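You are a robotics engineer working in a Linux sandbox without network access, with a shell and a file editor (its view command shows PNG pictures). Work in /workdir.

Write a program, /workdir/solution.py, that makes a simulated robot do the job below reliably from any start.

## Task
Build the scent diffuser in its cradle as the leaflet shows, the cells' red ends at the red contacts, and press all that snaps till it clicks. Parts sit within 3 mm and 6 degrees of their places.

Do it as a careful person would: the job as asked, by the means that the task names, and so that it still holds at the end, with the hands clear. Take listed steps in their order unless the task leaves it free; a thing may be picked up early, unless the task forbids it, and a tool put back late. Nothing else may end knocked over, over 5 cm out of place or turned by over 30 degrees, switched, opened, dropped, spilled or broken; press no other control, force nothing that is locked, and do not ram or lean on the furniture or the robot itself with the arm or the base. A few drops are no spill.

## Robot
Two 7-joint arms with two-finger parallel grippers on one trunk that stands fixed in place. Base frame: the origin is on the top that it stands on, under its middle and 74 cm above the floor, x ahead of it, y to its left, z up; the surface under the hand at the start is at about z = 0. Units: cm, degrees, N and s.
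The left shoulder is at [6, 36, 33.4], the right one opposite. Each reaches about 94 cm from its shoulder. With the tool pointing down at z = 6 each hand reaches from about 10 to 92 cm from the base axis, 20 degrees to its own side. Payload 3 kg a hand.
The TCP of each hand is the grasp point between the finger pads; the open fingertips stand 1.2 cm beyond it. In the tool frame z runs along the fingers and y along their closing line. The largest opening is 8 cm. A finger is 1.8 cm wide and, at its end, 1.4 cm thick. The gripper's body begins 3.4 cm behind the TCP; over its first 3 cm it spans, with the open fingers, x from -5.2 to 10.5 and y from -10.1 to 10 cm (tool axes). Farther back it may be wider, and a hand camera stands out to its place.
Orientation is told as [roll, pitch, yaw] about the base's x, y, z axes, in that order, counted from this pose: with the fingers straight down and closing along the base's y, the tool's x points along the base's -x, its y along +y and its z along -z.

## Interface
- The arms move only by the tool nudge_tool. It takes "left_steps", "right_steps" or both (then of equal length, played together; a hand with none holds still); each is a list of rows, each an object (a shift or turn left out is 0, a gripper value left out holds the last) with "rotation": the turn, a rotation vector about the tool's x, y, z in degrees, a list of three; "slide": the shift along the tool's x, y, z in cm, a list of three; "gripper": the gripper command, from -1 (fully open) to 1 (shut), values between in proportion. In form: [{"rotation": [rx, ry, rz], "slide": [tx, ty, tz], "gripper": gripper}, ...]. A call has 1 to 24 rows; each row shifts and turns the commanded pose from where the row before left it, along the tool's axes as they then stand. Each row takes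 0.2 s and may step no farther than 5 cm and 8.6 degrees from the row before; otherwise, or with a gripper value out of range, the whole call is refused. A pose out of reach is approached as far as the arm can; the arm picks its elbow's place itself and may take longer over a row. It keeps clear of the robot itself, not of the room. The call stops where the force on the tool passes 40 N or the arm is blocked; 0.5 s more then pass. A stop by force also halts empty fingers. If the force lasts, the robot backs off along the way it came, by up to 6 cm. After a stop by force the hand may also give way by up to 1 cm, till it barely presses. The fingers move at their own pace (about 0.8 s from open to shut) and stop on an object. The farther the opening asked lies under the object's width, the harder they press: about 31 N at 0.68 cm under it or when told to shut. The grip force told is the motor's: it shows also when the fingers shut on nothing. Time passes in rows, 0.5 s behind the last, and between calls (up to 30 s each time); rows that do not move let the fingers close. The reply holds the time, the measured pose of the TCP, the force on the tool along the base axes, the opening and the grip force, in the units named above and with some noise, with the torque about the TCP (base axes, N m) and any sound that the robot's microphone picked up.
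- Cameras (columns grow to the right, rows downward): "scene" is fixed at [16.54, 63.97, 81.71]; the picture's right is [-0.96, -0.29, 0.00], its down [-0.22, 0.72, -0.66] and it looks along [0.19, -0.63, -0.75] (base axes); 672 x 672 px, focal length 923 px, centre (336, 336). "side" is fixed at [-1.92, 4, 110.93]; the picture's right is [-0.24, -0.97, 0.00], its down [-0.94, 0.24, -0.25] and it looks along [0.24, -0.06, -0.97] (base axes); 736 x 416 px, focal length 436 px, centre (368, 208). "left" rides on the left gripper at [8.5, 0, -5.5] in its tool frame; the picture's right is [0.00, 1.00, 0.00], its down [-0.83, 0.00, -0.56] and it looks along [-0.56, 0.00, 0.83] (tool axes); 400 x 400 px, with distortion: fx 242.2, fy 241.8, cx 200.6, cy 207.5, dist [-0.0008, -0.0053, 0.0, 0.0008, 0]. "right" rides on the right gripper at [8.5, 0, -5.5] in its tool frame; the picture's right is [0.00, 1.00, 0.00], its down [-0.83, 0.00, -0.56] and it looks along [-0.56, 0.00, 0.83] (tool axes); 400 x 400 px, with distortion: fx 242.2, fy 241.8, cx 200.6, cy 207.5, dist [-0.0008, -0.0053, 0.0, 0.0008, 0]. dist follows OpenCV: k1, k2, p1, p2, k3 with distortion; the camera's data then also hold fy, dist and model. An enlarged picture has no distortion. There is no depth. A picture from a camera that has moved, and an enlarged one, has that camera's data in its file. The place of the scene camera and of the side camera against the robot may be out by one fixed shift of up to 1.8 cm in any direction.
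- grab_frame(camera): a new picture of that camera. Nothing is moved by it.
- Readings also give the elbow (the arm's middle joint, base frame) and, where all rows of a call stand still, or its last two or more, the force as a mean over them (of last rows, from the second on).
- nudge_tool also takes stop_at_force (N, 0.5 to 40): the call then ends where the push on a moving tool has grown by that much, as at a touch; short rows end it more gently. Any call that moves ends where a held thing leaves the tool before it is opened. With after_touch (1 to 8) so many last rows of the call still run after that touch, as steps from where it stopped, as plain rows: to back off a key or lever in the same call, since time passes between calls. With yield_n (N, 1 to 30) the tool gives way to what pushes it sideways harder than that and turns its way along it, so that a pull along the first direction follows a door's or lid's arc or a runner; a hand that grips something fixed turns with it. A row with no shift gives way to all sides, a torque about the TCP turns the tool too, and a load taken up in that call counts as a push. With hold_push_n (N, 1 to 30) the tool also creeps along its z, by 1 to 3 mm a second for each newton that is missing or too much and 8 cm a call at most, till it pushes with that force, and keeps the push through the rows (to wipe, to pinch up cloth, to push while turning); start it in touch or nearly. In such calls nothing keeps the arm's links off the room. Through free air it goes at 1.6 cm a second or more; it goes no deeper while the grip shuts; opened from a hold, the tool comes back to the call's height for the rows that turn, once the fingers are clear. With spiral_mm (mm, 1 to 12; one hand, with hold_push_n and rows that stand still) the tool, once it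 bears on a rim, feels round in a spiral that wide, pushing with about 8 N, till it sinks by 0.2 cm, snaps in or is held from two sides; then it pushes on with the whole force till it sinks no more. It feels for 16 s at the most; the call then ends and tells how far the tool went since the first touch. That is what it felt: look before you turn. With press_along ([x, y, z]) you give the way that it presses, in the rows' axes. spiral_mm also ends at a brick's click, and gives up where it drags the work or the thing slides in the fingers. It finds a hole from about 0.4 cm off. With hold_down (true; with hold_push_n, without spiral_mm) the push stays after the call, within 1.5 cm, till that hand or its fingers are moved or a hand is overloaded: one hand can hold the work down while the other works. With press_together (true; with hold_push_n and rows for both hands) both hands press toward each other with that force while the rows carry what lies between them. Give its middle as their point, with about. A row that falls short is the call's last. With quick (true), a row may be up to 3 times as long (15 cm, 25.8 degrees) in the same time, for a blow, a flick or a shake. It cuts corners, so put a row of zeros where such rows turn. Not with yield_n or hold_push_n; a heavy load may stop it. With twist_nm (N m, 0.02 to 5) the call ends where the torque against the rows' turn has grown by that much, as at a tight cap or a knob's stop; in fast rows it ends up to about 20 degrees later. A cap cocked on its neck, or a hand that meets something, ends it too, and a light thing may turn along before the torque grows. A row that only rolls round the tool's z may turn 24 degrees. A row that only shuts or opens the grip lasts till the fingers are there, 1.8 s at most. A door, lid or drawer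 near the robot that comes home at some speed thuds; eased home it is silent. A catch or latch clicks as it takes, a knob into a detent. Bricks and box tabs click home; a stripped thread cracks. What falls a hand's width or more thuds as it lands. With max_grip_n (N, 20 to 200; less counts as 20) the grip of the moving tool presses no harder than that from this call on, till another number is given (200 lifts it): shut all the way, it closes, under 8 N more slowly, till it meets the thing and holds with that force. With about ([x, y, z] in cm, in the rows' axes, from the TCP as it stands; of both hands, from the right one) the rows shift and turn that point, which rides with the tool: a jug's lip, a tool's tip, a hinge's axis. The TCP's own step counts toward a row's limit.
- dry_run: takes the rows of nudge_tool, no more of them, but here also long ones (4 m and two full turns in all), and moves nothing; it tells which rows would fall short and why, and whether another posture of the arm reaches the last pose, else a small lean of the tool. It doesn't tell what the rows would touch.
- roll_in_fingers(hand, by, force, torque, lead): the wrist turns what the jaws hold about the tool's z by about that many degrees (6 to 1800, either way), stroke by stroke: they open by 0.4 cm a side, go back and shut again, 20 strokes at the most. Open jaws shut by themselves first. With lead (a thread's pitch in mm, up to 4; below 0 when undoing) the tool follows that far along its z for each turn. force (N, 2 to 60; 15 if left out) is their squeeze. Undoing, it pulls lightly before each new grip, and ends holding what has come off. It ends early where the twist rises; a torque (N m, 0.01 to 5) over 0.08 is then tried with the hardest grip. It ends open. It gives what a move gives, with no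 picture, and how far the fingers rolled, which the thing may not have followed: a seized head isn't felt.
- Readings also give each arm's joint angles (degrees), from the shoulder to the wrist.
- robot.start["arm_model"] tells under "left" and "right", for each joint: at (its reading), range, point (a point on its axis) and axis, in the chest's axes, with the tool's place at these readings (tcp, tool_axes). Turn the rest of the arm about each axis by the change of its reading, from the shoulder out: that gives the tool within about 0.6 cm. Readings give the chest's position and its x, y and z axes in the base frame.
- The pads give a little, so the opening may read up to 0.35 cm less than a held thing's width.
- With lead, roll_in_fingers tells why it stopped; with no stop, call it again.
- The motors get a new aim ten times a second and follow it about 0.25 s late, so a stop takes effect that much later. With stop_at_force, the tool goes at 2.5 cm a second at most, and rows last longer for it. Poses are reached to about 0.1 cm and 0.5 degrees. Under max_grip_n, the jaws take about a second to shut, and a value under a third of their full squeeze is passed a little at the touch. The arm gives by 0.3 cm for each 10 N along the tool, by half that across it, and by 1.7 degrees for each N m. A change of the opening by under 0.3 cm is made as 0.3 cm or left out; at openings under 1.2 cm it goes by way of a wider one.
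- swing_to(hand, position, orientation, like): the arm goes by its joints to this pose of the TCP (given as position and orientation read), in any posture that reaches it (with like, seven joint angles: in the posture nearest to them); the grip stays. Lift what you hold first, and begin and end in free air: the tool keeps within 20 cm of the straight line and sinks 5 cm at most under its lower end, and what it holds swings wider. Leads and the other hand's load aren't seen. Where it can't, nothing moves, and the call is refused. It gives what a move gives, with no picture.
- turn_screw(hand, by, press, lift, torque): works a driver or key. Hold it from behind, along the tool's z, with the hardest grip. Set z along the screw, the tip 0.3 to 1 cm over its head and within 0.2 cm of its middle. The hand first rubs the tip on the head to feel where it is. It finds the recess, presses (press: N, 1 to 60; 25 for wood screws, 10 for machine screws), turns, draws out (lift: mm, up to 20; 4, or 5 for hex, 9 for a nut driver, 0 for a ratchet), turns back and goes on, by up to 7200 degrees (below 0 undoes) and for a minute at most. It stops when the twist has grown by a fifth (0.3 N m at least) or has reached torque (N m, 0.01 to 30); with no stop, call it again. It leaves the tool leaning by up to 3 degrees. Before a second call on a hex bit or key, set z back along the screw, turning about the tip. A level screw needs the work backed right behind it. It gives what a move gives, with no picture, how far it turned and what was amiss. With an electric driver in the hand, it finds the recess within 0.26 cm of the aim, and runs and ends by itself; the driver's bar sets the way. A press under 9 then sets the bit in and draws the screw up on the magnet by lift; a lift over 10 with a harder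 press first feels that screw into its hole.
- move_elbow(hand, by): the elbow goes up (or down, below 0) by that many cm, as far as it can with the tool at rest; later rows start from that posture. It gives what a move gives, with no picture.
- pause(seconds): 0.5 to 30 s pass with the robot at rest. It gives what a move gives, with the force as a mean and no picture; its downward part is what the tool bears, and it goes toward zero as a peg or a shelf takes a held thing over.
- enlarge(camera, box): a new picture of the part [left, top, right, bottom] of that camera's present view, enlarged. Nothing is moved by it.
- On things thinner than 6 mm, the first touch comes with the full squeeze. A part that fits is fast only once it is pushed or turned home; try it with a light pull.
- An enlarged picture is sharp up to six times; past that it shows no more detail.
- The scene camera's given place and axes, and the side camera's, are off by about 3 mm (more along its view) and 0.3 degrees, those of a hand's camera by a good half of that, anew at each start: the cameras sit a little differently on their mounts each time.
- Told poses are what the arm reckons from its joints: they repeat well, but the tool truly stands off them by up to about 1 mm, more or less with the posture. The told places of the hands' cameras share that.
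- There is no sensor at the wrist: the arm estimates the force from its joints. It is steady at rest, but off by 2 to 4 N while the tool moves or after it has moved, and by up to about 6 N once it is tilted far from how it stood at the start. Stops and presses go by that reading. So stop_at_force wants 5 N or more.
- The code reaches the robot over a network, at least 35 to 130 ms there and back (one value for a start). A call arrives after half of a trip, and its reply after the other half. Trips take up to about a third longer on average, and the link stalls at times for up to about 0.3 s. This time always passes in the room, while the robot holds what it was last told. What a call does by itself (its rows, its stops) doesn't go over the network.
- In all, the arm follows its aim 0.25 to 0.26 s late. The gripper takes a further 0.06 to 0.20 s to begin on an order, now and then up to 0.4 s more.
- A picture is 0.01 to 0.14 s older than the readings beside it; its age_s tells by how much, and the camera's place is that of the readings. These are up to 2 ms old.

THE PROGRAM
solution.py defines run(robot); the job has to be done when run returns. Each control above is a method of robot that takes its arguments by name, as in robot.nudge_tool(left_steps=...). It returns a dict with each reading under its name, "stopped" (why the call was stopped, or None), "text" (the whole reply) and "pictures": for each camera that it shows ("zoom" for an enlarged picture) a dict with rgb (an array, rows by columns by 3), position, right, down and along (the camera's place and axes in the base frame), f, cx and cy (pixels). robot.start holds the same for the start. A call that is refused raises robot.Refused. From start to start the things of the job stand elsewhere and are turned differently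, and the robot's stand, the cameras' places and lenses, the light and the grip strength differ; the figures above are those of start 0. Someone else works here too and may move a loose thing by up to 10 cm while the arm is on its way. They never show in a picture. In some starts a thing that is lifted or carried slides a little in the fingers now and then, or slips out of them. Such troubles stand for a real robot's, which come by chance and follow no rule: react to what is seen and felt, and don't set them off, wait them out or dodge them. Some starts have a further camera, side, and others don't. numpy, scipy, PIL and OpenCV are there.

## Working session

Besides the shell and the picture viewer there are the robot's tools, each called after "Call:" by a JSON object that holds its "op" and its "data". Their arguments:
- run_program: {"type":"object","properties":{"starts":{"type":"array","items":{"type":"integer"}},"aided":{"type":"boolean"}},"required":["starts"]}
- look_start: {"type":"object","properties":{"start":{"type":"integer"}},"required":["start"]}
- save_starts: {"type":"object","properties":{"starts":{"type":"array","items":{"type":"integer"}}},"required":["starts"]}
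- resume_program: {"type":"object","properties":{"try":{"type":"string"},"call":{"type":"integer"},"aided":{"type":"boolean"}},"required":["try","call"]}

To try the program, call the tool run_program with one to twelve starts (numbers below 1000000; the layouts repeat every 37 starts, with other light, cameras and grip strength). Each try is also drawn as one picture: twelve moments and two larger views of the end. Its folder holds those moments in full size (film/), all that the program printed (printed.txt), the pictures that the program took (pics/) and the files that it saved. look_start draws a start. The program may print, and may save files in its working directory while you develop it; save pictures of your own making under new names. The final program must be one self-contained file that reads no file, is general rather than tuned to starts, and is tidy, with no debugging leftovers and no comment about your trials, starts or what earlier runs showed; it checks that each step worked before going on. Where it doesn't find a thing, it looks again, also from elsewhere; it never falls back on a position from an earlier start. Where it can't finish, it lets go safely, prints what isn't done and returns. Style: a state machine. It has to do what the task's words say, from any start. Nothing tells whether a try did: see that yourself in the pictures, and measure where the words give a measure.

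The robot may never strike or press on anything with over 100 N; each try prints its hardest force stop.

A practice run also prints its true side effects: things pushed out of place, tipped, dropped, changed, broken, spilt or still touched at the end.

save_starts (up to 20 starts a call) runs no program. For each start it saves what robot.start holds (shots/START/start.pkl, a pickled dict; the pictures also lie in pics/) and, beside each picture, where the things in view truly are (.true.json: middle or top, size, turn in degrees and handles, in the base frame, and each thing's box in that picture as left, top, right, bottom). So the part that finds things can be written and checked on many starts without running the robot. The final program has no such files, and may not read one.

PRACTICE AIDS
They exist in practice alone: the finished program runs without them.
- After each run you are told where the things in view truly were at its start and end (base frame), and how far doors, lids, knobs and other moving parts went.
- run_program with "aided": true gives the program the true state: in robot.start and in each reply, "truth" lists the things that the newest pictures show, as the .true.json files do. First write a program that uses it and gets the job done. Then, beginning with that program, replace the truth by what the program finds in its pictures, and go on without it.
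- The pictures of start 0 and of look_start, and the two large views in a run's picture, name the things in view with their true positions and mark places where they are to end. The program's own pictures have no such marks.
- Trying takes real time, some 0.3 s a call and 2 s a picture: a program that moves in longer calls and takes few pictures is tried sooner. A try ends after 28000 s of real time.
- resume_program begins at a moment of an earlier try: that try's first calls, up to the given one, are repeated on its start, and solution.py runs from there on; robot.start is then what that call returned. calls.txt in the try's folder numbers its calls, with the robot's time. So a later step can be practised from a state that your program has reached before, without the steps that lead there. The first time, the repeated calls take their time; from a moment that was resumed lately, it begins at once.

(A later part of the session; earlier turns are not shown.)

```bash
cd /workdir && cat src/g_bench.py src/e_kit.py; cat runs/050_start2000/printed.txt; tail -3 runs/050_start2000/calls.txt
```

```text
# ----------------------------------------------------------------------------
# Where everything is, and how much room the hand has
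# ----------------------------------------------------------------------------

LEAFLET_SLOPE = 2.14
LARGEST_PATCH = 100   # of the table that one part hides from all views
ROOM_DOUBT = 0.5   # the room is known less exactly than the things, so it counts as this much nearer
TRUNK = Group((Shape().post(5.2, (0, 7)).box((-8, 7), both(2.8), (7, 10.7)), np.eye(4)),
              (Shape().lathe([(2, 0), (5, 36)]), frame((0, 0, 10), turn((0, -12, 0))))).skin[::2]
PEDESTAL = Shape().lathe([(8.3, 0), (8.3, 13), (6.6, 17), (6.6, 30)]).skin[::4]   # the room round an arm's foot


def run_sums(values, inside):
    """Along each row, the sum of the values since the row last was not inside."""
    total = np.cumsum(values, axis=1)
    return total - np.maximum.accumulate(np.where(inside, 0, total), axis=1)


class Room:
    """The table, and as points whatever stands on or behind it besides the known things."""

    def __init__(self, finder, things, hands):
        self.finder = finder
        self.masks = [self.open_table(picture, bits, things) for picture, bits in zip(finder.pictures, finder.bits)]
        self.grid = self.table_grid()
        self.bare = self.seen_through(self.grid, 0)
        patches, _ = ndimage.label(~self.bare)
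        self.open = self.bare | (np.bincount(patches.ravel())[patches] * self.grid.cell ** 2 < LARGEST_PATCH)
        cells = self.grid.all_places()
        under_robot = np.any([np.linalg.norm(cells[..., :2] - hand.shoulder[:2], axis=2) < 24
                              for hand in hands], axis=0)
        under_robot |= np.linalg.norm(cells[..., :2], axis=2) < 15
        heights = self.heights(ndimage.binary_opening(~self.bare & ~under_robot, np.ones((2, 2))))
        heights[:, -1] = 60
        lowest = ndimage.minimum_filter(heights, 3)
        layers = [cells[::2][((heights >= z) & (lowest <= z))[::2]] + z * UP for z in range(1, 61)]
        self.points = np.vstack([TRUNK, *(PEDESTAL + hand.shoulder * (1, 1, 0) for hand in hands), *layers])
        del self.finder, self.masks

    @staticmethod
    def open_table(picture, bits, things):
        mask = ((bits & BITS["table"]) > 0).astype(np.uint8)
        for thing in things:
            pixels, depth = picture.project(thing.points())
            if depth.min() > 5:
                cv2.fillConvexPoly(mask, outline(pixels), 1, shift=4)
                cv2.polylines(mask, [outline(pixels)], True, 1, int(1.4 * picture.f / depth.mean()) + 1, shift=4)
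        return mask

    def seen_through(self, grid, z):
        return np.any([grid.lay(mask, picture, z) for picture, mask in zip(self.finder.pictures, self.masks)], axis=0)

    def table_grid(self):
        """A grid over the table top whose rows run away from the robot."""
        wide = Grid(flat(-60, -160), (200, 320), 0.5)
        labels, _ = ndimage.label(ndimage.binary_opening(self.seen_through(wide, 0), iterations=3))
        table = wide.places(*np.nonzero(labels == np.bincount(labels[labels > 0]).argmax()))
        middle, size, angle = cv2.minAreaRect(table[:, :2].astype(np.float32))
        size = np.array(size[::-1] if round(angle / 90) % 2 else size) - 3
        return Grid(flat(*middle, 0, wrapped(angle, 90)) @ flat(*(-size / 2)), size, 0.5)

    def heights(self, solid):
        """A leaflet leans back from its foot, a carton rises straight; neither is where the table shows through."""
        behind = run_sums(solid, solid) * self.grid.cell
        brown = np.sum([self.grid.lay(bits & BITS["orange"], picture, 0) > 0
                        for picture, bits in zip(self.finder.pictures, self.finder.bits)], axis=0) > 0
        carton = run_sums(brown & (behind < 2), solid) > 1
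        limit = ndimage.maximum_filter(np.where(carton, np.inf, LEAFLET_SLOPE * behind), (3, 1))
        heights = np.zeros(solid.shape)
        for z in range(29):
            solid = solid & (limit > z) & ~self.seen_through(self.grid, z)
            heights += solid
        return heights


def gap_between(boxes, pose, points):
    """The least distance, up to 3 cm, of the points from the boxes that ride with the pose; below 0 inside one."""
    local = carry(inverse(pose), points)
    local = local[((local > boxes[:, 0].min(0) - 3) & (local < boxes[:, 1].max(0) + 3)).all(1)]
    outside = np.maximum(boxes[:, 0] - local[:, None], local[:, None] - boxes[:, 1])
    distance = np.linalg.norm(np.maximum(outside, 0), axis=2) + np.minimum(outside.max(2), 0)
    return float(distance.min(initial=3.0))


def lowest_corners(boxes, pose):
    return pose[2, 3] + (boxes * pose[2, :3]).min(1).sum(1)


class Bench:
    """The loose parts, the fixtures, and the work with what is built so far."""

    def __init__(self):
        self.room, self.work, self.loose, self.fixtures = None, None, [], []
        self.built = [Thing(CRADLE, flat(z=-CRADLE_FLOOR))]
        self.first_room = None
        self.missed = []          # things that a close look did not find at their places
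        self.sleeve_trials = []   # for each end of the sleeve that was tried, how high the cap rested on it

    def note(self, found, room):
        """Takes in what a survey has found."""
        self.first_room, self.room, self.sleeve_trials = self.first_room or room, room, []
        self.loose = [thing for thing in found if thing.kind not in (CRADLE, RACK)]
        self.fixtures = [thing for thing in found if thing.kind is RACK] or self.fixtures
        for thing in found:
            if thing.kind is CRADLE:
                self.work = flat(*thing.pose[:2, 3], CRADLE_FLOOR, wrapped(heading(thing.pose[:3, 0]) + 90, 180) - 90)

    def sleeve_needs_trial(self):
        trials = self.sleeve_trials
        settled = len(trials) > 1 or any(height > CATCH_HEIGHT / 2 for height in trials)
        return not settled and any(thing.upright() for thing in self.all_of(SLEEVE))

    def note_trial(self, height):
        """The sleeve stands on its head if the cap sank past the catch's place, or deeper than at the other end."""
        if height < (self.sleeve_trials or [CATCH_HEIGHT / 2])[0]:
            sleeve = self.all_of(SLEEVE)[0]
            sleeve.pose = sleeve.pose @ END_OVER_END
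        self.sleeve_trials.append(height)

    def all_of(self, kind):
        return [thing for thing in self.loose if thing.kind is kind]

    def seat(self, step):
        return (self.all_of(SLEEVE)[0].pose if step is TRIAL else self.work) @ flat(*step.seat)

    def after(self, steps):
        """The bench as it will be when these steps are done."""
        later = copy(self)
        later.built = self.built + [Thing(step.kind, flat(*step.seat)) for step in steps]
        later.loose = [thing for thing in self.loose if all(thing.kind is not step.kind for step in steps)]
        return later

    def assembly(self):
        return Group(*(thing.body() for thing in self.built))

    def placed(self):
        return [Thing(thing.kind, self.work @ thing.pose) for thing in self.built]

    def surroundings(self, places, but=None, doubt=ROOM_DOUBT):
        """What is near these places, for telling gaps: the room's points and those of the things."""
        things = [thing.points() for thing in self.placed() + self.fixtures + self.loose if thing is not but]
        low, high = np.min(places, axis=0)[:2] - 28, np.max(places, axis=0)[:2] + 28
        return Surroundings(*(points[((points[:, :2] > low) & (points[:, :2] < high)).all(1)]
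                              for points in (self.room.points, np.vstack(things))), doubt)


@dataclass
class Surroundings:
    room: np.ndarray
    things: np.ndarray
    doubt: float

    @cached_property
    def tall(self):
        return self.things[self.things[:, 2] > 4.5][::3]

    def hide(self, place, eye):
        """Whether one of the things stands in the line of sight."""
        away, ray = self.things - place, unit(eye - place)
        return bool((np.linalg.norm(np.cross(away, ray), axis=1)[away @ ray > 0.5] < 0.5).any())

    def gap(self, boxes, pose):
        low = lowest_corners(boxes, pose).min() - 3
        room, things = (points[points[:, 2] > low] for points in (self.room, self.things))
        return min(gap_between(boxes, pose, room) - self.doubt, gap_between(boxes, pose, things),
                   gap_between(WRIST_SWEEP, pose, self.tall) - self.doubt)

# ----------------------------------------------------------------------------
# What is known of each kind of thing, and the leaflet's steps
# ----------------------------------------------------------------------------

ALONG, ACROSS, FIFTHS = (0, 180), (90, 270), (0, 18, 36, 54)   # yaws of the tool
LEANS = (0, -27, -22, -16, -8, 8, 15, 22, 30, 38, 46, 54)
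END_OVER_END = frame((0, 0, 6.8), turn((180, 0, 0)))   # of the two tall parts, the bundle and the sleeve


@dataclass(eq=False)
class Grip:
    pose: np.ndarray  # of the tool, in the part's frame
    width: float
    final: bool       # whether the part can be put in its seat this way


def grips(point, width, yaws=(0,), slides=(0,), seating=range(-16, 31), deeper=0.0):
    """Ways to take a part at the point. Slid along x or at a lean unfit for seating, they only move it about."""
    found = []
    for yaw, lean, slide in itertools.product(yaws, LEANS, slides):
        final, (cosine, sine) = lean in seating and slide == 0, polar(1.0, lean)
        lift = FINGERTIP * (cosine - 1) + FINGER_WIDTH / 2 * abs(sine) - (0 if final else deeper)
        found.append(Grip(frame(np.add(point, (slide, 0, lift)), tool_axes(yaw, lean)), width, final))
    return found


def side_grips(width):
    """Ways to take a tall part from its side: near an end to stand it up or lay it down, in the middle to move it."""
    return [Grip(end @ frame((0, 0, height), tool_axes(0, lean)), width, False)
            for end in (np.eye(4), END_OVER_END) for height, lean in [(5.6, -44), (5.6, -36), (3.4, -90), (3.4, -70)]]


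def standing_or_lying(radius):
    return np.eye(4), frame((-3.4, 0, radius), LYING)


def lies(pose):
    """Whether a part in this pose is on its side."""
    return bool(abs(pose[2, 2]) < 0.7)


@dataclass(eq=False)
class Kind:
    name: str
    shape: Shape
    colour: str
    period: float = 0                         # the turn about z that leaves it the same; 0 where it is round
    grips: list = field(default_factory=list)
    marks: tuple = ()                         # patches that tell it apart: colour, middle, radius
    side_marks: tuple = ()                    # the same when it lies on its side
    rests: tuple = (np.eye(4),)               # the ways in which it may lie on the table
    squashed: float = 0                       # the width of a soft part in the grip
    grip_force: float = 200
    tumbles: bool = False                     # it is so short that a fall may leave it in any of its rests

    @cached_property
    def height(self):
        return self.shape.skin[:, 2].max()

    @cached_property
    def twins(self):
        """The moves that leave the part as it was."""
        return np.array([flat(yaw=yaw) for yaw in np.arange(0, 360, self.period or 15)])


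def small_kind(name, shape, colour, width, grip_height):
    """A short round part. Fallen over, it is taken toward the fingertips' corner that is lowest when it is tipped up."""
    height = shape.skin[:, 2].max()
    on_side, on_head = frame((-height / 2, 0, width / 2), LYING), frame((0, 0, height), turn((0, 180, 0)))
    fallen = [Grip(inverse(rest) @ flat(*np.clip(-3 * grip.pose[:2, 2], -0.45, 0.45)) @ grip.pose, span, False)
              for rest, span, yaws in [(on_side, width, ALONG), (on_side, height, ACROSS), (on_head, width, ALONG)]
              for grip in grips((0, 0, grip_height - 0.1), span, yaws)]
    return Kind(name, shape, colour, 0, grips((0, 0, grip_height), width) + fallen,
                rests=(np.eye(4), on_side, on_head), tumbles=True)


CRADLE = Kind("cradle", cradle_shape(), "white", 180, marks=[("dark", (a * 9.17, 0, 1.2), 0.25) for a in SIDES])
RACK = Kind("cell rack", rack_shape(), "white", 180,
            marks=[("dark", (a * 2.4, b * 1.6, 0.8), 0.25) for a in SIDES for b in SIDES])
CHASSIS = Kind("chassis", chassis_shape(), "grey", 360, grips((-0.5, 0, 1.47), 5.8, ALONG, (0, -4.5, 5.5), deeper=0.12),
               marks=[("red", (-2.92, b * 1.1, 2.0), 0.4) for b in SIDES])
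FAN = Kind("fan", fan_shape(), "dark", 90, grips((0, 0, 1.4), 4.0), marks=[("white", (0, 0, 1.0), 0.45)])
RETAINER = small_kind("fan retainer", button_shape(0.6, 0.9, 0.17), "orange", 1.2, 1.4)
BOARD = Kind("circuit board", board_shape(), "green", 360,
             grips((0, 0.45, 1.55), 1.36, ACROSS) + grips((0, -0.128, 1.5), 3.22, ALONG, seating=()),
             marks=[("pale", (0, 0.8, 1.16), 0.55)] + [("neutral", (a * 1.1, -1.3, 0.9), 0.35) for a in SIDES])
CELL = Kind("cell", cell_shape(), "lime", 360,
            grips((0, 0, 1.65), 1.42, ALONG, np.arange(-4, 5) / 2) + grips((0, 0, 1.5), 5.0, ACROSS, seating=()),
            marks=[("red", (1.8, 0, 1.1), 0.4)])
COVER = Kind("cover", cover_shape(), "white", 360, grips((0, 0, 2.4), 5.8, ALONG, (0, -5, 5)),
             marks=[("not white", (-5.6, 0, 2.9), 1.7)])
HATCH = Kind("battery hatch", hatch_shape(), "teal", 180,
             grips((0, 0, 2.03), 1.19) + grips((0, 0, 2.03), 2.7, (90,)), marks=[("teal", (0, 0, 1.6), 1.2)])
RED_CAP = small_kind("red key cap", button_shape(0.7, 1.1, 0.225), "red", 1.4, 1.4)
GREEN_CAP = small_kind("green key cap", button_shape(0.7, 1.1, 0.225), "green", 1.4, 1.4)
KNOB = small_kind("speed knob", knob_shape(), "dark", 1.85, 1.5)
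FILTER = Kind("filter pad", filter_shape(), "dark", 0, grips((0, 0, 1.7), 4.0, seating=range(-8, 9), deeper=0.35),
              marks=[("dark", (0, 0, 0.9), 0.6)], squashed=2.8, grip_force=20)
CUP = Kind("turret cup", cup_shape(), "teal", 72, grips((0, 0, 1.7), 5.5, FIFTHS))
BUNDLE = Kind("tube bundle", bundle_shape(), "pale", 72, grips((0, 0, 6.4), 3.96, (90, 126)) + side_grips(3.96),
              marks=[("pale", (0, 0, 6.8), 1.6)], rests=standing_or_lying(1.97),
              side_marks=[("orange", (*polar(2.07, angle), 3.93), 0) for angle in range(144, 217, 9)])
SLEEVE = Kind("clear sleeve", sleeve_shape(), "hazy", 0, grips((0, 0, 6.0), 5.52) + side_grips(5.52),
              rests=standing_or_lying(2.762), grip_force=20)
VENT_CAP = Kind("vent cap", vent_cap_shape(), "white", 72, grips((0, 0, 2.0), 5.53, FIFTHS))


@dataclass(eq=False)
class Step:
    kind: Kind
    seat: tuple           # in the chassis' frame
    depth: float          # how far the part goes in
    snaps: bool = True
    pushes: tuple = (8, 15, 21)   # the forces that are tried while the fingers hold it
    proud: float = 0.3    # how far above the seat it may rest before it is pushed home
    straddle: float = 0   # the opening at which the fingertips bear on the part
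    let_go: float = 0     # how far above the seat it is let go, where the fingers have no room to take it home


LEAFLET = [
    Step(CHASSIS, (0, 0, 0), 0.7, snaps=False, let_go=0.15),
    Step(FAN, (TURRET_X, 0, 1.4), 1.6, snaps=False, pushes=(10,)),
    Step(RETAINER, (TURRET_X + 1.6, 1.6, 2.4), 0.6),
    Step(RETAINER, (TURRET_X - 1.6, -1.6, 2.4), 0.6),
    Step(BOARD, (0, 0, 1.9), 0.7, snaps=False, pushes=(10,)),
    Step(CELL, (-5.6, 1.1, 1.5), 1.4, proud=0.7),
    Step(CELL, (-5.6, -1.1, 1.5), 1.4, let_go=1.05),
    Step(COVER, (0, 0, 0.8), 3.9, straddle=3.6),
    Step(HATCH, (-5.6, 0, 3.3), 0.5),
    Step(RED_CAP, (1.1, -1.3, 3.9), 0.8),
    Step(GREEN_CAP, (-1.1, -1.3, 3.9), 0.8),
    Step(KNOB, (0, 0.8, 3.9), 0.9),
    Step(FILTER, (TURRET_X, 0, 3.7), 0.5, snaps=False),
    Step(CUP, (TURRET_X, 0, 3.7), 0.9, straddle=3.6),
    Step(BUNDLE, (TURRET_X, 0, 4.88), 2.3, snaps=False, pushes=(10,)),
    Step(SLEEVE, (TURRET_X, 0, 5.6), 6.1, straddle=4.2),
    Step(VENT_CAP, (TURRET_X, 0, 11.83), 0.7),
]
CRADLE_FLOOR, COVER_TOP = 0.6, 2.9

# The sleeve's ends look alike, but the vent cap snaps into only one: the cap is tried lightly on the standing sleeve.
TRIAL = Step(VENT_CAP, (0, 0, 6.1), 0.7)
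PLUG_LENGTH = 0.6     # from the cap on the sleeve's rim down to its seat
CATCH_HEIGHT = 0.11   # how far above its seat it rests on the catch


@dataclass(eq=False)
class Thing:
    kind: Kind
    pose: np.ndarray
    rating: float = 1.0
    perched: bool = False   # it has fallen onto other things

    def points(self):
        return carry(self.pose, self.kind.shape.skin)

    def upright(self):
        return self.pose[2, 2] > 0.9

    def is_near(self, seat):
        steps = np.array([step_between(seat, pose) for pose in self.pose @ self.kind.twins])
        return bool((np.linalg.norm(steps.reshape(-1, 2, 3), axis=2) < (1.0, 12)).all(1).any())

    def body(self):
        return self.kind.shape, self.pose
Pressed hard, but not heard to click: vent cap
The diffuser is built.
1440 1419.8 s nudge_tool
1441 1421.0 s nudge_tool
1442 1422.9 s swing_to
```

```bash
cd /workdir && cat src/d_hand.py; cat dev/hooks.py
```

```text
# ----------------------------------------------------------------------------
# One arm with its gripper and camera
# ----------------------------------------------------------------------------

CAMERA_MOUNT = frame((8.5, 0, -5.5), turn((0, -34.216, 0)) @ turn((0, 0, 90)))
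FINGERTIP, FINGER_WIDTH, WIDE_OPEN = 1.2, 1.8, 8.0
FINGER_EDGES = [((0.872, 0.913, -0.499), (0.826, 0.924, 0.999)), ((0.85, 0.785, -0.501), (-0.85, 0.786, -0.492)),
                ((0.738, 0.101, 1.107), (0.748, 0.8, 1.122)), ((-0.858, 0.05, -0.481), (-0.865, 0.699, -0.495))]
CAMERA_BOX = np.array([(3.0, -2.2, -9.5), (10.6, 2.2, -4.5)])
FINGERS, PALM = slice(0, 6), slice(6, 11)  # among the hand's boxes
WRIST_LENGTH, WRIST_OFFSET = 20.7, 8.8
WRIST_SWEEP = np.array([[(-15, -8, -27), (15, 8, -14.7)], [(-8, -15, -27), (8, 15, -14.7)]])   # at any roll
EASY_POSTURE = (-32, 0, 135, 0, 77, 0)      # the joints after the first, with the tool pointing down


def finger_edges(opening):
    shape = Shape(0.05)
    for side, ends in itertools.product(SIDES, FINGER_EDGES):
        shape.line(*[(x, side * (opening / 2 + y), z) for x, y, z in ends], margin=0.08)
    return shape


def hand_shape(opening):
    """The gripper as boxes in the tool frame."""
    shape, gap = Shape(), opening / 2
    for side in SIDES:
        shape.block(both(FINGER_WIDTH / 2), (side * gap, side * (gap + 1.45)), (-0.6, FINGERTIP))
        shape.block(both(1.0), (side * (gap + 0.8), side * (gap + 2.1)), (-1.8, -0.6))
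        shape.block(both(1.1), (side * (gap + 1.2), side * (gap + 2.65)), (-3.4, -1.8))
    shape.block(both(2.2), both(10.3), (-4.2, -3.4)).block(both(3.2), both(10.3), (-10.5, -4.2))
    shape.block((-5.2, -3.0), both(2.2), (-9.6, -5.4)).block(both(6.0), both(6.0), (-28.0, -10.5))
    return shape


@cache
def hand_boxes(opening):
    return np.array(hand_shape(opening).boxes + [CAMERA_BOX])


def tool_axes(yaw, lean=0.0):
    """Fingers down, then leaned about their closing line; a lean above 0 lifts the camera."""
    return turn((0, 0, yaw)) @ turn((0, lean, 0)) @ POINTING_DOWN


def tool_yaw(pose):
    return heading(pose[:3, 1]) - 90


def rows_along(start, poses, pace, twist=8.0):
    rows = []
    for end in poses:
        step = step_between(start, end)
        count = int(np.ceil(max(np.linalg.norm(step[:3]) / pace, np.linalg.norm(step[3:]) / twist, 1e-3)))
        for k in range(count):
            axes = shifted(start, step * k / count)[:3, :3]
            rows.append({"slide": (step[:3] @ axes / count).tolist(), "rotation": (step[3:] @ axes / count).tolist()})
        start = end
    return rows


def apart(a, b):
    """Distance and angle between two poses."""
    return np.linalg.norm(step_between(a, b).reshape(2, 3), axis=1)


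class Hand:
    def __init__(self, robot, side):
        self.robot, self.side, self.mount = robot, side, CAMERA_MOUNT
        self.shoulder = np.array(robot.start["chest position"]) + robot.start["arm_model"][side]["point"][0]
        self.outward = np.sign(self.shoulder[1])
        self.sense = robot.start["arm_model"][side]["axis"][0][2]
        self.roll_middle = -45.0 * self.outward
        self.clicked, self.dropped, self.shunned = False, False, []
        self.read(robot.start)
        self.lens = robot.start["pictures"][side]
        self.camera_shift = self.lens["position"] - (self.pose @ CAMERA_MOUNT)[:3, 3]

    def read(self, reply):
        axes = Rotation.from_euler("xyz", reply[f"{self.side}_orientation"], degrees=True).as_matrix()
        self.pose = frame(reply[f"{self.side}_position"], axes @ POINTING_DOWN)
        self.opening = reply[f"{self.side}_gripper_width"]
        self.clicked |= any(word in str(reply.get("heard")) for word in ("snap", "click"))
        self.dropped |= "left the tool" in str(reply.get("stopped"))
        self.reply = reply
        return reply

    # Moving

    def send(self, rows, **options):
        """Plays the rows; tells whether they all ran."""
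        for first in range(0, len(rows), 24):
            if self.read(self.robot.nudge_tool(**{f"{self.side}_steps": rows[first:first + 24]}, **options))["stopped"]:
                return False
        return True

    def follow(self, poses, pace=4.0, **options):
        return self.send(rows_along(self.pose, poses, pace), **options)

    def reach(self, pose, pace=2.0, within=0.025, **options):
        """Goes to the pose and takes out what the joints' friction leaves."""
        for _ in range(4):
            if not self.follow([pose], pace, **options) or (apart(self.pose, pose) < (within, 10 * within)).all():
                break
        return (apart(self.pose, pose) < (0.3, 2.0)).all()

    def rise(self, by, pace=1.5):
        return self.follow([raised(self.pose, by)], pace)

    def swing_high(self, pose):
        """A move well above everything on the table."""
        return self.follow(self.arc(self.round_shoulder(self.pose), self.round_shoulder(pose)), 4.8)

    def push(self, force, rows=6, **options):
        """Pushes straight down, however the tool leans."""
        return self.send([{}] * rows, hold_push_n=force, press_along=(-self.pose[2, :3]).tolist(), **options)

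    def open_to(self, opening, **options):
        return self.send([{"gripper": float(np.clip(1 - 2 * opening / WIDE_OPEN, -1, 1))}], **options)

    def rest(self, seconds=0.5):
        self.read(self.robot.pause(seconds=seconds))

    def move_elbow(self, by):
        self.read(self.robot.move_elbow(hand=self.side, by=by))

    def unwind(self, pose):
        """Brings the arm back to its easy posture, at a pose high in free air."""
        easy = np.array([self.sense * heading(pose[:2, 3] - self.shoulder[:2]), *EASY_POSTURE])
        if np.abs(self.reply[f"{self.side}_joint angles"] - easy).max() > 35 or apart(self.pose, pose)[0] > 3:
            orientation = Rotation.from_matrix(pose[:3, :3] @ POINTING_DOWN).as_euler("xyz", degrees=True)
            self.read(self.robot.swing_to(hand=self.side, position=pose[:3, 3].tolist(),
                                          orientation=orientation.tolist(), like=easy.tolist()))

    # Reach

    def can_follow(self, poses):
        rows = rows_along(self.pose, poses, 400, 170)
        return f"{self.side} hand would fall short" not in self.robot.dry_run(**{f"{self.side}_steps": rows})

    def strain(self, poses):
        """How near these tool poses are to the limits, at 1, that the reach, the wrist's roll and the other arm set."""
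        x, y, z, place = np.moveaxis(poses[..., :3, :], -1, 0)
        away = place - WRIST_LENGTH * z - self.shoulder
        ahead, aside, axial = ((away * axis).sum(-1) for axis in (x, y, z))
        distance = np.hypot(axial, np.hypot(ahead, aside) - WRIST_OFFSET)
        roll = wrapped(np.degrees(np.arctan2(-aside, -ahead)) - self.roll_middle)
        bearing = np.arctan2(*(place - self.shoulder).T[1::-1]).T
        twist = wrapped(np.degrees(np.arctan2(-y[..., 0], y[..., 1]) - bearing) - self.roll_middle)
        other_arm = np.hypot(away[..., 0], away[..., 1] + 2 * self.shoulder[1])
        return np.max([(46 - distance) / 26, (distance - 46) / 25, np.abs(roll) / 150, np.abs(twist) / 157,
                       (46 - other_arm) / 24], axis=0)

    def reluctance(self, poses):
        """The cost of trying these tool poses again, or poses near those that have failed."""
        cost = 0
        for pose in self.shunned:
            shift = np.linalg.norm(poses[..., :3, 3] - pose[:3, 3], axis=-1)
            angle = np.degrees(np.linalg.norm(poses[..., :3, :3] - pose[:3, :3], axis=(-2, -1)) / np.sqrt(2))
            cost = cost + np.where((shift < 0.7) & (angle < 5), np.inf, 3.0 * ((shift < 3) & (angle < 20)))
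        return cost

    def wrist_height(self, pose):
        """How high the forearm would end at this tool pose, with the wrist rolled as it is now."""
        roll = self.reply[f"{self.side}_joint angles"][6]
        return carry(pose, (*polar(WRIST_OFFSET, roll), -WRIST_LENGTH))[2]

    def round_shoulder(self, pose):
        """Distance and bearing from the shoulder, height, the wrist's roll and the tool's lean."""
        away = pose[:2, 3] - self.shoulder[:2]
        roll = self.roll_middle + wrapped(tool_yaw(pose) - heading(away) - self.roll_middle)
        lean = turn_of(turn((0, 0, -tool_yaw(pose))) @ pose[:3, :3] @ POINTING_DOWN)
        return np.r_[np.linalg.norm(away), heading(away), pose[2, 3], roll, lean]

    def pose_at(self, distance, bearing, z, roll=0.0, *lean):
        axes = turn((0, 0, bearing + roll)) @ turn(lean or (0, 0, 0)) @ POINTING_DOWN
        return frame((*(self.shoulder[:2] + polar(distance, bearing)), z), axes)

    def arc(self, a, b):
        """Poses that swing round the shoulder between two places told as by round_shoulder."""
        count = int(np.ceil(max(abs(b[1] - a[1]) / 15, abs(b[3] - a[3]) / 30, 1)))
        return [self.pose_at(*(a + (b - a) * share)) for share in np.linspace(0, 1, count + 1)[1:]]

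    # Seeing

    def body(self):
        return hand_shape(self.opening), self.pose

    def enlarge(self, corner, side):
        box = [int(pixel) for pixel in (*corner, *np.add(corner, side))]
        data = self.robot.enlarge(camera=self.side, box=box)["pictures"]["zoom"]
        axes = Rotation.from_matrix(np.c_[data["right"], data["down"], data["along"]]).as_matrix()
        pose = frame(data["position"] - self.camera_shift, axes) @ inverse(CAMERA_MOUNT) @ self.mount
        return Picture(data, pose, self.body())

    def quarters(self):
        half = len(self.lens["rgb"]) // 2
        return [self.enlarge(corner, half) for corner in itertools.product((0, half), repeat=2)]

    def photograph(self, points, margin=0.3, tiles=2):
        """Enlarged pictures, at most tiles by tiles, of as many of the points as the camera sees."""
        view = Picture(self.lens, self.pose @ self.mount, self.body())
        pixels, depth = view.project(points)
        seen = view.shows(pixels) & (depth > 2)
        if not seen.any():
            return []
        pixels, border = pixels[seen], margin * view.f / np.median(depth[seen])
        low, high = np.maximum(pixels.min(0) - border, 0), np.minimum(pixels.max(0) + border, view.size)
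        side = int(np.ceil(max((high - low).max() / tiles, view.size[0] / 6)))
        if (high - low).max() < view.size[0] / 3.5:
            side = max(side, int(np.ceil((high - low).max())))
        counts = np.ceil((high - low) / side - 1e-6).astype(int)
        pictures = []
        for cell in itertools.product(*map(range, counts)):
            corner = np.clip(np.round((low + high) / 2 + (cell - counts / 2) * side), 0, view.size - side)
            if (np.abs(pixels - corner - side / 2) < side / 2 + border / 2).all(1).any():
                pictures.append(self.enlarge(corner, side))
        return pictures

    def calibrate(self):
        """Finds how the camera sits on its mount from where it sees the fingers."""
        edges, along = finger_edges(self.opening), self.pose[:3, :3] @ self.mount[:3, 2]
        points = carry(self.pose, edges.points)
        pictures = [picture for side in SIDES
                    for picture in self.photograph(points[side * edges.points[:, 1] > 0], 0.5, 1)]
        cov = spread([0.1] * 3, [0.12] * 3)
        cov[:3, :3] += np.outer(along, along) * 0.04
        fit = fit_shape(edges, self.pose, cov, pictures)
        if fit.support > 0.45:
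            self.mount = inverse(fit.pose) @ self.pose @ self.mount
        return fit.support > 0.45
# development instrumentation, appended to the sources
import time,pickle,sys,os
np.set_printoptions(precision=2,suppress=True,linewidth=220)
LOG=open('log.txt','w',buffering=1); G={'n':0,'shot':0,'t':0,'quiet':0}
def log(*a): print(*a,file=LOG)
def draw(pic,bodies,blockers):
    im=np.clip(pic.rgb[:,:,::-1]*1.3,0,255).astype(np.uint8).copy()
    for sh,po in bodies:
        u=pic.project(visible_edges(sh,po,pic.eye,blockers)[0])[0]
        for q in u[pic.shows(u)]: cv2.circle(im,(int(q[0]*16),int(q[1]*16)),12,(0,255,255),-1,cv2.LINE_AA,4)
    return im
def pack(p): return dict(rgb=cv2.imencode('.png',p.rgb)[1],f=p.f,cx=p.centre[0]+.5,cy=p.centre[1]+.5,pose=p.pose,tool=p.hand[1],side='',opening=2*abs(p.hand[0].boxes[0][:,1]).min())
TN={'diffuser chassis':'chassis','small fan':'fan','battery cell':'cell','diffuser cover':'cover','scented tube bundle':'tube bundle'}
SEEN={}
def tr(t): return f"{np.array(t['centre'])} y{t.get('yaw')} t{t.get('tilt')}"
def watch(r,call):
    b=G.get('b'); T=r.get('truth')
    if not T or not b: return
    h=b.hand; names={}
    for t in T: names.setdefault(TN.get(t['name'],t['name']),[]).append(t)
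    G['truth']=names; mine=None
    if h and h.side+'_position' in r: h.read(r)
    if h and b.todo and b.held is not None and b.step.kind.name in names:
        mine=min(names[b.step.kind.name],key=lambda t:np.linalg.norm(t['centre']-h.pose[:3,3]))
        loc=carry(inverse(h.pose),mine['centre'])
        if call=='nudge_tool':
            if G.get('loc') is not None and np.linalg.norm(loc-G['loc'])>.24: log(f"     ~ slid #{G['n']} t{G['t']:.1f} (held {G['t']-G['t0']:.1f}s) {G['state']} {G['loc']} -> {loc} {tr(mine)} w{h.opening} tcp{h.pose[:3,3]}"); G['loc']=loc
            if G.get('loc') is None: G['loc']=loc; G['t0']=G['t']
    elif b.held is None: G['loc']=None
    for n,ts in names.items():
        if n in('stock box','wedge cap','parts tray') or n not in [s.kind.name for s in LEAFLET]+['diffuser cradle','cradle','cell rack','leaflet']: continue
        old=SEEN.setdefault(n,[])
        for t in ts:
            if 'centre' not in t: continue
            c=np.array(t['centre']); full=len(old)>=(2 if n in('cell','fan retainer') else 1)
            d=[np.linalg.norm(c-o['centre']) for o in old]
            if not full and min(d,default=9)>1: old.append(t); continue
            k=int(np.argmin(d))
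            if t is mine: k=int(np.argmin([np.linalg.norm(h.pose[:3,3]-o['centre'])-99*o.get('mine',0) for o in old])); old[k]=dict(t,mine=1)
            elif old[k].get('mine'): old[k]=t
            elif d[k]>.45: log(f"     ~ moved #{G['n']} {G['state']} {n} {tr(old[k])} -> {tr(t)}"); old[k]=t
def told(b,name,at):
    ts=G.get('truth',{}).get(name)
    if not ts: return ''
    t=min(ts,key=lambda t:np.linalg.norm(t['centre']-at))
    return f"{carry(inverse(b.bench.work),t['centre'])} y{wrapped(t['yaw']-heading(b.bench.work[:3,0])):.0f} t{t['tilt']}"
def dump(b):
    B=b.bench; L=lambda ts:[(t.kind.name,t.pose) for t in ts]; R=B.room
    pickle.dump(dict(todo=len(b.todo),trials=B.sleeve_trials,work=B.work,loose=L(B.loose),fixtures=L(B.fixtures),built=L(B.built),room=(R.grid.pose,R.grid.cell,R.grid.size,R.bare,R.points.astype(np.float32)),hand=b.hand and b.hand.side,
        hands=[{k:v for k,v in vars(h).items() if k not in('robot','reply')} for h in b.hands],start={k:START[k] for k in('chest position','arm_model')}),open(f"state_{G['n']}.pkl",'wb'))
def restore(robot,path):
    D=min((pickle.load(open('/workdir/'+p.replace('/workdir/',''),'rb')) for p in path.split(',')),key=lambda D:sum(np.linalg.norm(h['pose'][:3,3]-robot.start[h['side']+'_position']) for h in D['hands'])); K={k.name:k for k in globals().values() if isinstance(k,Kind)}; L=lambda ts:[Thing(K[n],p) for n,p in ts]
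    r=Rec(robot); r.start=dict(robot.pause(seconds=.5),**D['start'],pictures={h['side']:h['lens'] for h in D['hands']}); START.update(D['start']); b=Builder(r); B=b.bench
    for h,d in zip(b.hands,D['hands']): vars(h).update(d); h.read(r.start); b.hand=h if h.side==D['hand'] else b.hand
    b.todo=b.todo[17-D['todo']:]; B.work,B.loose,B.fixtures,B.built=D['work'],L(D['loose']),L(D['fixtures']),L(D['built'])
    B.sleeve_trials=D.get('trials',[]); R=B.room=Room.__new__(Room); R.grid=Grid.__new__(Grid); R.grid.pose,R.grid.cell,R.grid.size,R.bare,R.points=D['room']; R.open=R.bare; B.first_room=R
    return b
START={}
class Rec:
    def __init__(s,robot): s._r=robot; s.start=robot.start; s.Refused=robot.Refused
    def __getattr__(s,k):
        f=getattr(s._r,k)
        def g(**a):
            G['n']+=1; r=f(**a); G['t']=r.get('time_s',G['t'])
            extra={k:v for k,v in r.items() if not(k.startswith(('left_','right_','chest','left ','right ')) or k in('text','pictures','truth','time_s','stopped','stops so far','hardest press of base, trunk or arm so far','taken','elbow','head pan, tilt') or 'times; it has' in k or k.startswith('stopped in'))}
            if k=='dry_run':
                if 'fall short' in r['text']: log('     dry',len(list(a.values())[0]),r['text'].split('short: ')[1].split('; no clear')[0][:120])
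            elif r['stopped'] or extra or 'hold_push_n' in a:
                b=G.get('b'); h=b and b.hand; ex=''
                if h and k=='nudge_tool':
                    h.read(r); ex=f"F{np.array(r[h.side+'_wrist_force'])} w{h.opening}"
                    if b.seat is not None and b.held is not None and G['state']=='insert': ex+=f" off{(h.pose@b.held)[:3,3]-b.seat[:3,3]}"
                    elif G['state']=='press': ex+=f" z{h.pose[2,3]-b.seat[2,3]:.2f}"
                st=(r['stopped'] or '').split(';')[0].replace('the force on the tool changed by as much as was asked','touch').replace('stopped in ','')
                log('     #',G['n'],'push %g'%a['hold_push_n'] if 'hold_push_n' in a else '',st[:120],str(extra)[:200] if extra else '',ex)
            if G.get('trace') and G['b'].hand and k in('nudge_tool','move_elbow','swing_to'): s_=G['b'].hand.side; log('       >',G['n'],k[:5],sys._getframe(3).f_code.co_name,np.array(r[s_+'_position']),np.array(r[s_+'_orientation']).round().astype(int),np.array(r[s_+'_joint angles']).round().astype(int))
            watch(r,k)
            return r
        return g
_fit=fit_shape
def fit_shape(shape,pose,cov,pictures,blockers=()):
    F=_fit(shape,pose,cov,pictures,blockers)
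    F.args=(shape,pose,cov,pictures,blockers)
    fr=sys._getframe(1)
    if fr.f_code.co_name!='<genexpr>' and fr.f_code.co_name not in('fit_propped','fit_perched'): report(F,fr.f_code.co_name)
    return F
_best=best_fit
def best_fit(fits,lead=0.0):
    fits=list(fits); F=_best(fits,lead); who=sys._getframe(1).f_code.co_name
    if who not in('fit_resting','<genexpr>'): report(F,who,f" #{[f is F for f in fits].index(True)} of {np.array([f.support for f in fits])}" if F is not fits[0] or F.support<.45 else '')
    return F
def report(F,who,more=''):
    shape,pose,cov,pictures,blockers=F.args
    if G['state'] not in('survey','search'):
        G['shot']+=1; b=G['b']; tag=f"{G['shot']:03d}_{b.step.kind.name.split()[-1] if b.todo else 'end'}_{G['state']}_{who.split('_')[-1].strip('<>')}"
        d=step_between(pose,F.pose)
        if 'held' in who: d=(d.reshape(2,3)@b.hand.pose[:3,:3]).ravel()
        log(f"    {tag} s{F.support:.2f} n{F.count} p{len(pictures)} d{d}{more}")
        if pictures:
            ims=[draw(p,[(shape,F.pose)],blockers) for p in pictures]; c=min(3,len(ims)); ims+=[0*ims[0]]*(-len(ims)%c)
            cv2.imwrite(f'f{tag}.jpg',np.vstack([np.hstack(ims[i:i+c]) for i in range(0,len(ims),c)]))
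            pickle.dump((pose,cov,F.pose,F.support,[pack(p) for p in pictures],[(getattr(sh,'name',None),po) for sh,po in blockers],[(t.kind.name,t.pose) for t in b.bench.built]),open(f'f{tag}.pkl','wb'))
_which=whichever_way_up
def whichever_way_up(kind,fit,*a):
    F=_which(kind,fit,*a); ts=G.get('truth',{}).get(kind.name,[]); t=ts and min(ts,key=lambda x:np.linalg.norm(x['centre']-F.pose[:3,3]))
    if F is not fit or F.pose[2,2]<.9 or (t and t['tilt']>20): log(f"    WAY {kind.name.split()[-1]} was {fit.evidence():.0f} t{angle_between(fit.pose[:3,2],UP):.0f} now {F.evidence():.0f} t{angle_between(F.pose[:3,2],UP):.0f} y{wrapped(heading(F.pose[:3,2])+90):.0f} at {carry(F.pose,kind.height/2*UP)}",t and tr(t))
    if F is not fit: report(F,'way')
    return F
_perched=fit_perched
def fit_perched(kind,poses,pictures,blockers):
    t0=time.process_time(); F=_perched(kind,poses,pictures,blockers); b=G['b']; report(F,'perched',f' of {len(poses)} in {time.process_time()-t0:.0f}s')
    mid=carry(F.pose,(0,0,kind.height/2)); ts=SEEN.get(kind.name,[]); now=G.get('truth',{}).get(kind.name)
    log(f"  PERCH {kind.name.split()[-1]} s{F.support:.2f} at {mid} y{heading(F.pose[:3,0]):.0f} t{angle_between(F.pose[:3,2],UP):.0f} true",[tr(t) for t in now or ts],'' if now else 'unseen')
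    pickle.dump(dict(kind=kind.name,poses=poses,pics=[pack(p) for p in pictures],others=[(t.kind.name,t.pose) for t in b.bench.placed()+b.bench.fixtures+b.bench.loose if t.kind is not kind or t not in b.bench.loose],truth=now or ts,seat=b.seat,lost=G.get('lost')),open(f"perch_{G['n']}.pkl",'wb'))
    return F
_perches=perches
def perches(lost,things): G['lost']=lost.pose; return _perches(lost,things)
_find=Finder.find
def find(self,kinds,*more):
    t0=time.process_time(); found=_find(self,kinds,*more); k=len([f for f in os.listdir('.') if f.startswith('survey')])
    if k<12: pickle.dump([[pack(p) for p in self.pictures[i:i+4]] for i in range(0,len(self.pictures),4)],open('survey.pkl' if not k else f'survey{k}.pkl','wb'))
    pickle.dump([(t.kind.name,t.pose) for t in found],open(f'found{k}.pkl','wb'))
    log(f'  found {len(found)}/{len(kinds)} in {time.process_time()-t0:.0f}s',' '.join(f"{t.kind.name.split()[-1]}({t.pose[0,3]:.0f},{t.pose[1,3]:.0f}){t.rating:.2f}" for t in found))
    return found
Finder.find=find
def run(robot):
    START.update(robot.start); b=G['b']=restore(robot,RESUME) if RESUME else Builder(Rec(robot)); state=b.plan if RESUME else b.prepare; t0=time.time(); last=None
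    if 'patch' in globals(): state=patch(b) or state
    while state:
        G['state']=state.__name__
        if b.todo and b.todo[0] is not last: last=b.todo[0]; log(f'== step {17-len(b.todo)} {last.kind.name} call {G["n"]} t {G["t"]:.0f} real {time.time()-t0:.0f}')
        try:
            name=state.__name__; kn=b.step.kind.name
            if name=='plan': dump(b)
            state=state()
            if name in('check','set_down'): log('    TRUE',kn,told(b,kn,b.hand.pose[:3,3]),'clicked' if b.hand.clicked else '')
            if name=='plan' and state==b.approach: p=b.pickup; T=p.tool(); log(f'  plan {b.step.kind.name.split()[-1]} {p.hand.side} cost {p.cost:.1f} at {T[:3,3]} yaw {tool_yaw(T):.0f} lean {angle_between(T[:3,2],-UP):.0f} final {p.grip.final}{" EARLY"*bool(b.early)} call {G["n"]}')
            if name=='try_on': log('    TRIAL',np.round(b.bench.sleeve_trials,3).tolist(),told(b,'clear sleeve',b.hand.pose[:3,3]))
            if name=='carry': d=b.destination; log(f'  carry cost {d.cost:.1f}','seat' if d.seat else f'stage {d.pose[:3,3]}',b.hand.reply[b.hand.side+'_joint angles'])
        except Exception as m:
            if not isinstance(m,(Mishap,robot.Refused)): import traceback; log('  !! CRASH',traceback.format_exc())
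            log(f'  !! {G["state"]}: {m} call {G["n"]} t {G["t"]:.0f}',b.hand and (b.hand.pose[:3,3],b.hand.opening,b.hand.reply[b.hand.side+'_joint angles'])); 
            state=b.after(m)
    log(f'END todo {len(b.todo)} call {G["n"]} t {G["t"]:.0f} real {time.time()-t0:.0f}')
    import resource; log('cpu',time.process_time(),'MB',resource.getrusage(0).ru_maxrss//1024)
```

```bash
cd /workdir && cp -r src tmp/src_ctx14 && sed -n 1255,1442p runs/050_start2000/calls.txt | awk '{printf "%s:%s:%s ", $1,$2,substr($4,1,5)}' | fold -w 220; ls runs/050_start2000 runs/050_start2000/pics | head -30; 
cat > solution.py <<'EOF'
def run(robot):
    r = robot.pause(seconds=0.5)
    for cam in ("scene", "left", "right"):
        r = robot.grab_frame(camera=cam)
        for t in r.get("truth", []):
            if t["name"] in ("clear sleeve", "vent cap", "turret cup", "scented tube bundle"):
                print(cam, {k: v for k, v in t.items() if k in ("name", "centre", "yaw", "tilt")})
EOF
```

```text
1255:1240.9:nudge 1256:1241.9:move_ 1257:1242.1:dry_r 1258:1243.1:nudge 1259:1245.4:nudge 1260:1246.6:nudge 1261:1247.7:nudge 1262:1247.8:enlar 1263:1248.0:enlar 1264:1248.1:enlar 1265:1248.2:enlar 1266:1249.4:nudge 1267
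:1250.2:nudge 1268:1251.0:nudge 1269:1253.1:nudge 1270:1254.2:nudge 1271:1255.4:nudge 1272:1256.4:nudge 1273:1257.6:move_ 1274:1257.8:dry_r 1275:1258.6:nudge 1276:1260.4:nudge 1277:1260.6:enlar 1278:1260.7:enlar 1279:126
0.8:enlar 1280:1261.0:enlar 1281:1262.5:nudge 1282:1263.8:nudge 1283:1264.6:nudge 1284:1267.4:nudge 1285:1268.3:nudge 1286:1269.1:nudge 1287:1270.0:nudge 1288:1270.8:nudge 1289:1272.2:nudge 1290:1273.4:pause 1291:1274.4:
nudge 1292:1274.5:enlar 1293:1274.7:enlar 1294:1274.9:enlar 1295:1275.0:enlar 1296:1276.2:move_ 1297:1276.5:dry_r 1298:1277.3:nudge 1299:1279.5:nudge 1300:1280.9:nudge 1301:1281.1:enlar 1302:1281.2:enlar 1303:1281.4:enla
r 1304:1281.5:enlar 1305:1282.0:enlar 1306:1282.1:enlar 1307:1282.3:enlar 1308:1282.5:enlar 1309:1282.7:enlar 1310:1282.8:enlar 1311:1284.8:nudge 1312:1285.6:nudge 1313:1286.5:nudge 1314:1287.3:nudge 1315:1287.4:enlar 13
16:1287.6:enlar 1317:1287.7:enlar 1318:1287.9:enlar 1319:1288.3:enlar 1320:1288.5:enlar 1321:1288.6:enlar 1322:1288.7:enlar 1323:1288.8:enlar 1324:1289.0:enlar 1325:1291.0:nudge 1326:1291.9:nudge 1327:1292.7:nudge 1328:1
293.5:nudge 1329:1299.0:nudge 1330:1303.8:nudge 1331:1305.7:nudge 1332:1307.5:nudge 1333:1309.4:nudge 1334:1310.6:nudge 1335:1311.4:nudge 1336:1312.5:nudge 1337:1314.0:move_ 1338:1314.3:dry_r 1339:1315.1:nudge 1340:1317.
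6:nudge 1341:1319.6:nudge 1342:1321.2:nudge 1343:1321.3:enlar 1344:1321.5:enlar 1345:1321.6:enlar 1346:1321.8:enlar 1347:1324.4:nudge 1348:1325.4:nudge 1349:1326.3:nudge 1350:1327.1:nudge 1351:1327.9:nudge 1352:1330.4:nu
dge 1353:1331.2:nudge 1354:1332.0:nudge 1355:1332.9:nudge 1356:1333.8:nudge 1357:1335.5:nudge 1358:1336.7:pause 1359:1337.7:nudge 1360:1337.8:enlar 1361:1338.0:enlar 1362:1338.2:enlar 1363:1338.3:enlar 1364:1339.6:move_ 
1365:1339.9:dry_r 1366:1340.7:nudge 1367:1343.8:nudge 1368:1345.2:nudge 1369:1345.3:enlar 1370:1345.5:enlar 1371:1345.6:enlar 1372:1345.8:enlar 1373:1346.3:enlar 1374:1346.5:enlar 1375:1346.6:enlar 1376:1346.7:enlar 1377
:1348.8:nudge 1378:1349.7:nudge 1379:1350.5:nudge 1380:1351.3:nudge 1381:1351.5:enlar 1382:1351.6:enlar 1383:1351.8:enlar 1384:1351.9:enlar 1385:1352.4:enlar 1386:1352.5:enlar 1387:1352.7:enlar 1388:1352.8:enlar 1389:135
4.9:nudge 1390:1355.7:nudge 1391:1356.5:nudge 1392:1357.4:nudge 1393:1359.1:nudge 1394:1361.0:nudge 1395:1362.8:nudge 1396:1364.6:nudge 1397:1366.5:nudge 1398:1368.9:nudge 1399:1370.2:nudge 1400:1371.0:nudge 1401:1372.2:
nudge 1402:1373.8:nudge 1403:1374.7:nudge 1404:1375.5:nudge 1405:1376.3:nudge 1406:1377.2:nudge 1407:1379.2:nudge 1408:1381.1:nudge 1409:1382.9:nudge 1410:1384.8:nudge 1411:1386.6:nudge 1412:1387.4:nudge 1413:1388.7:nudg
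e 1414:1389.5:nudge 1415:1390.9:nudge 1416:1391.1:enlar 1417:1391.2:enlar 1418:1391.3:enlar 1419:1391.5:enlar 1420:1394.2:nudge 1421:1395.2:nudge 1422:1396.0:nudge 1423:1396.9:nudge 1424:1397.7:nudge 1425:1399.8:nudge 14
26:1401.6:nudge 1427:1403.4:nudge 1428:1405.2:nudge 1429:1407.1:nudge 1430:1407.9:nudge 1431:1409.2:nudge 1432:1410.0:nudge 1433:1411.6:nudge 1434:1411.8:enlar 1435:1412.0:enlar 1436:1412.1:enlar 1437:1412.2:enlar 1438:1
414.2:move_ 1439:1414.3:dry_r 1440:1419.8:nudge 1441:1421.0:nudge 1442:1422.9:swing runs/050_start2000:
calls.txt
film
film.png
pics
printed.txt
solution.py

runs/050_start2000/pics:
000_left.json
000_left.png
000_right.json
000_right.png
000_scene.json
000_scene.png
000_side.json
000_side.png
001_zoom.json
001_zoom.png
002_zoom.json
002_zoom.png
005_zoom.json
005_zoom.png
006_zoom.json
006_zoom.png
013_zoom.json
013_zoom.png
014_zoom.json
014_zoom.png
015_zoom.json
```

Call:
{"op": "resume_program", "data": {"try": "050_start2000", "call": 1442, "aided": true}}

```text
start 2000: the program ran to its end; ended at 1425 s after 4 calls; force stops 0; side effects: none; picture: runs/053_start2000/film.png
truly, at the start (base frame, cm): diffuser chassis middle [32.4, 31.6, 1.6], turned -98.0 degrees; small fan middle [42.1, 5.5, 0.5], turned 0.0 degrees; circuit board middle [41.1, 34.3, 1.4], turned 114.0 degrees; filter pad middle [29.6, -11.4, 0.5], turned 29.0 degrees; scented tube bundle middle [31.4, -25.4, 3.4], turned 108.0 degrees; fan retainer middle [34.9, 0.3, 0.5], turned 117.0 degrees; fan retainer middle [32.3, 10.1, 0.5], turned -18.0 degrees; battery cell middle [42.2, -2.7, 0.7], turned 62.0 degrees; battery cell middle [46.8, 12.6, 0.7], turned -122.0 degrees; diffuser cover middle [14.0, 4.1, 1.7], turned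 -84.0 degrees; battery hatch middle [3.6, 15.4, 0.8], turned 5.0 degrees; speed knob middle [11.2, -15.2, 0.8], turned 25.0 degrees; green key cap middle [31.1, 3.2, 0.6], turned 3.0 degrees; red key cap middle [19.7, -16.4, 0.6], turned 5.0 degrees; turret cup middle [20.5, -34.4, 1.7], turned -90.0 degrees; clear sleeve middle [42.6, -13.3, 2.8], turned 109.0 degrees
truly, at the end (base frame, cm): diffuser chassis middle [24.5, 4.0, 2.2], turned -90.0 degrees; small fan middle [24.6, -1.4, 2.6], turned 90.0 degrees; circuit board middle [24.6, 4.1, 4.0], turned -90.0 degrees; filter pad middle [24.5, -1.5, 4.9], turned 13.0 degrees; scented tube bundle middle [24.5, -1.6, 8.9], turned 54.0 degrees; battery cell middle [25.6, 9.6, 2.9], turned -90.0 degrees; battery cell middle [23.4, 9.6, 2.9], turned -91.0 degrees; diffuser cover middle [24.5, 4.0, 3.2], turned -90.0 degrees; battery hatch middle [24.6, 9.6, 4.8], turned -90.0 degrees; speed knob middle [25.4, 4.1, 5.3], turned -51.0 degrees; green key cap middle [23.3, 5.2, 5.1], turned 108.0 degrees; red key cap middle [23.3, 3.0, 5.1], turned -28.0 degrees; turret cup middle [24.5, -1.5, 6.1], turned 126.0 degrees; clear sleeve middle [24.5, -1.5, 9.7], turned 5.0 degrees; vent cap middle [24.6, -1.4, 13.5], turned -18.0 degrees; wedge cap middle [28.4, 73.2, 1.0], turned -70.0 degrees
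scene {'name': 'scented tube bundle', 'centre': [24.5, -1.6, 8.9], 'yaw': 54.0, 'tilt': 180}
scene {'name': 'turret cup', 'centre': [24.5, -1.5, 6.1], 'yaw': 126.0, 'tilt': 0}
scene {'name': 'clear sleeve', 'centre': [24.5, -1.5, 9.7], 'yaw': 5.0, 'tilt': 180}
scene {'name': 'vent cap', 'centre': [24.6, -1.4, 13.5], 'yaw': -18.0, 'tilt': 0}
left {'name': 'scented tube bundle', 'centre': [24.5, -1.6, 8.9], 'yaw': 54.0, 'tilt': 180}
left {'name': 'turret cup', 'centre': [24.5, -1.5, 6.1], 'yaw': 126.0, 'tilt': 0}
left {'name': 'clear sleeve', 'centre': [24.5, -1.5, 9.7], 'yaw': 5.0, 'tilt': 180}
left {'name': 'vent cap', 'centre': [24.6, -1.4, 13.5], 'yaw': -18.0, 'tilt': 0}
right {'name': 'scented tube bundle', 'centre': [24.5, -1.6, 8.9], 'yaw': 54.0, 'tilt': 180}
right {'name': 'turret cup', 'centre': [24.5, -1.5, 6.1], 'yaw': 126.0, 'tilt': 0}
right {'name': 'clear sleeve', 'centre': [24.5, -1.5, 9.7], 'yaw': 5.0, 'tilt': 180}
right {'name': 'vent cap', 'centre': [24.6, -1.4, 13.5], 'yaw': -18.0, 'tilt': 0}
```

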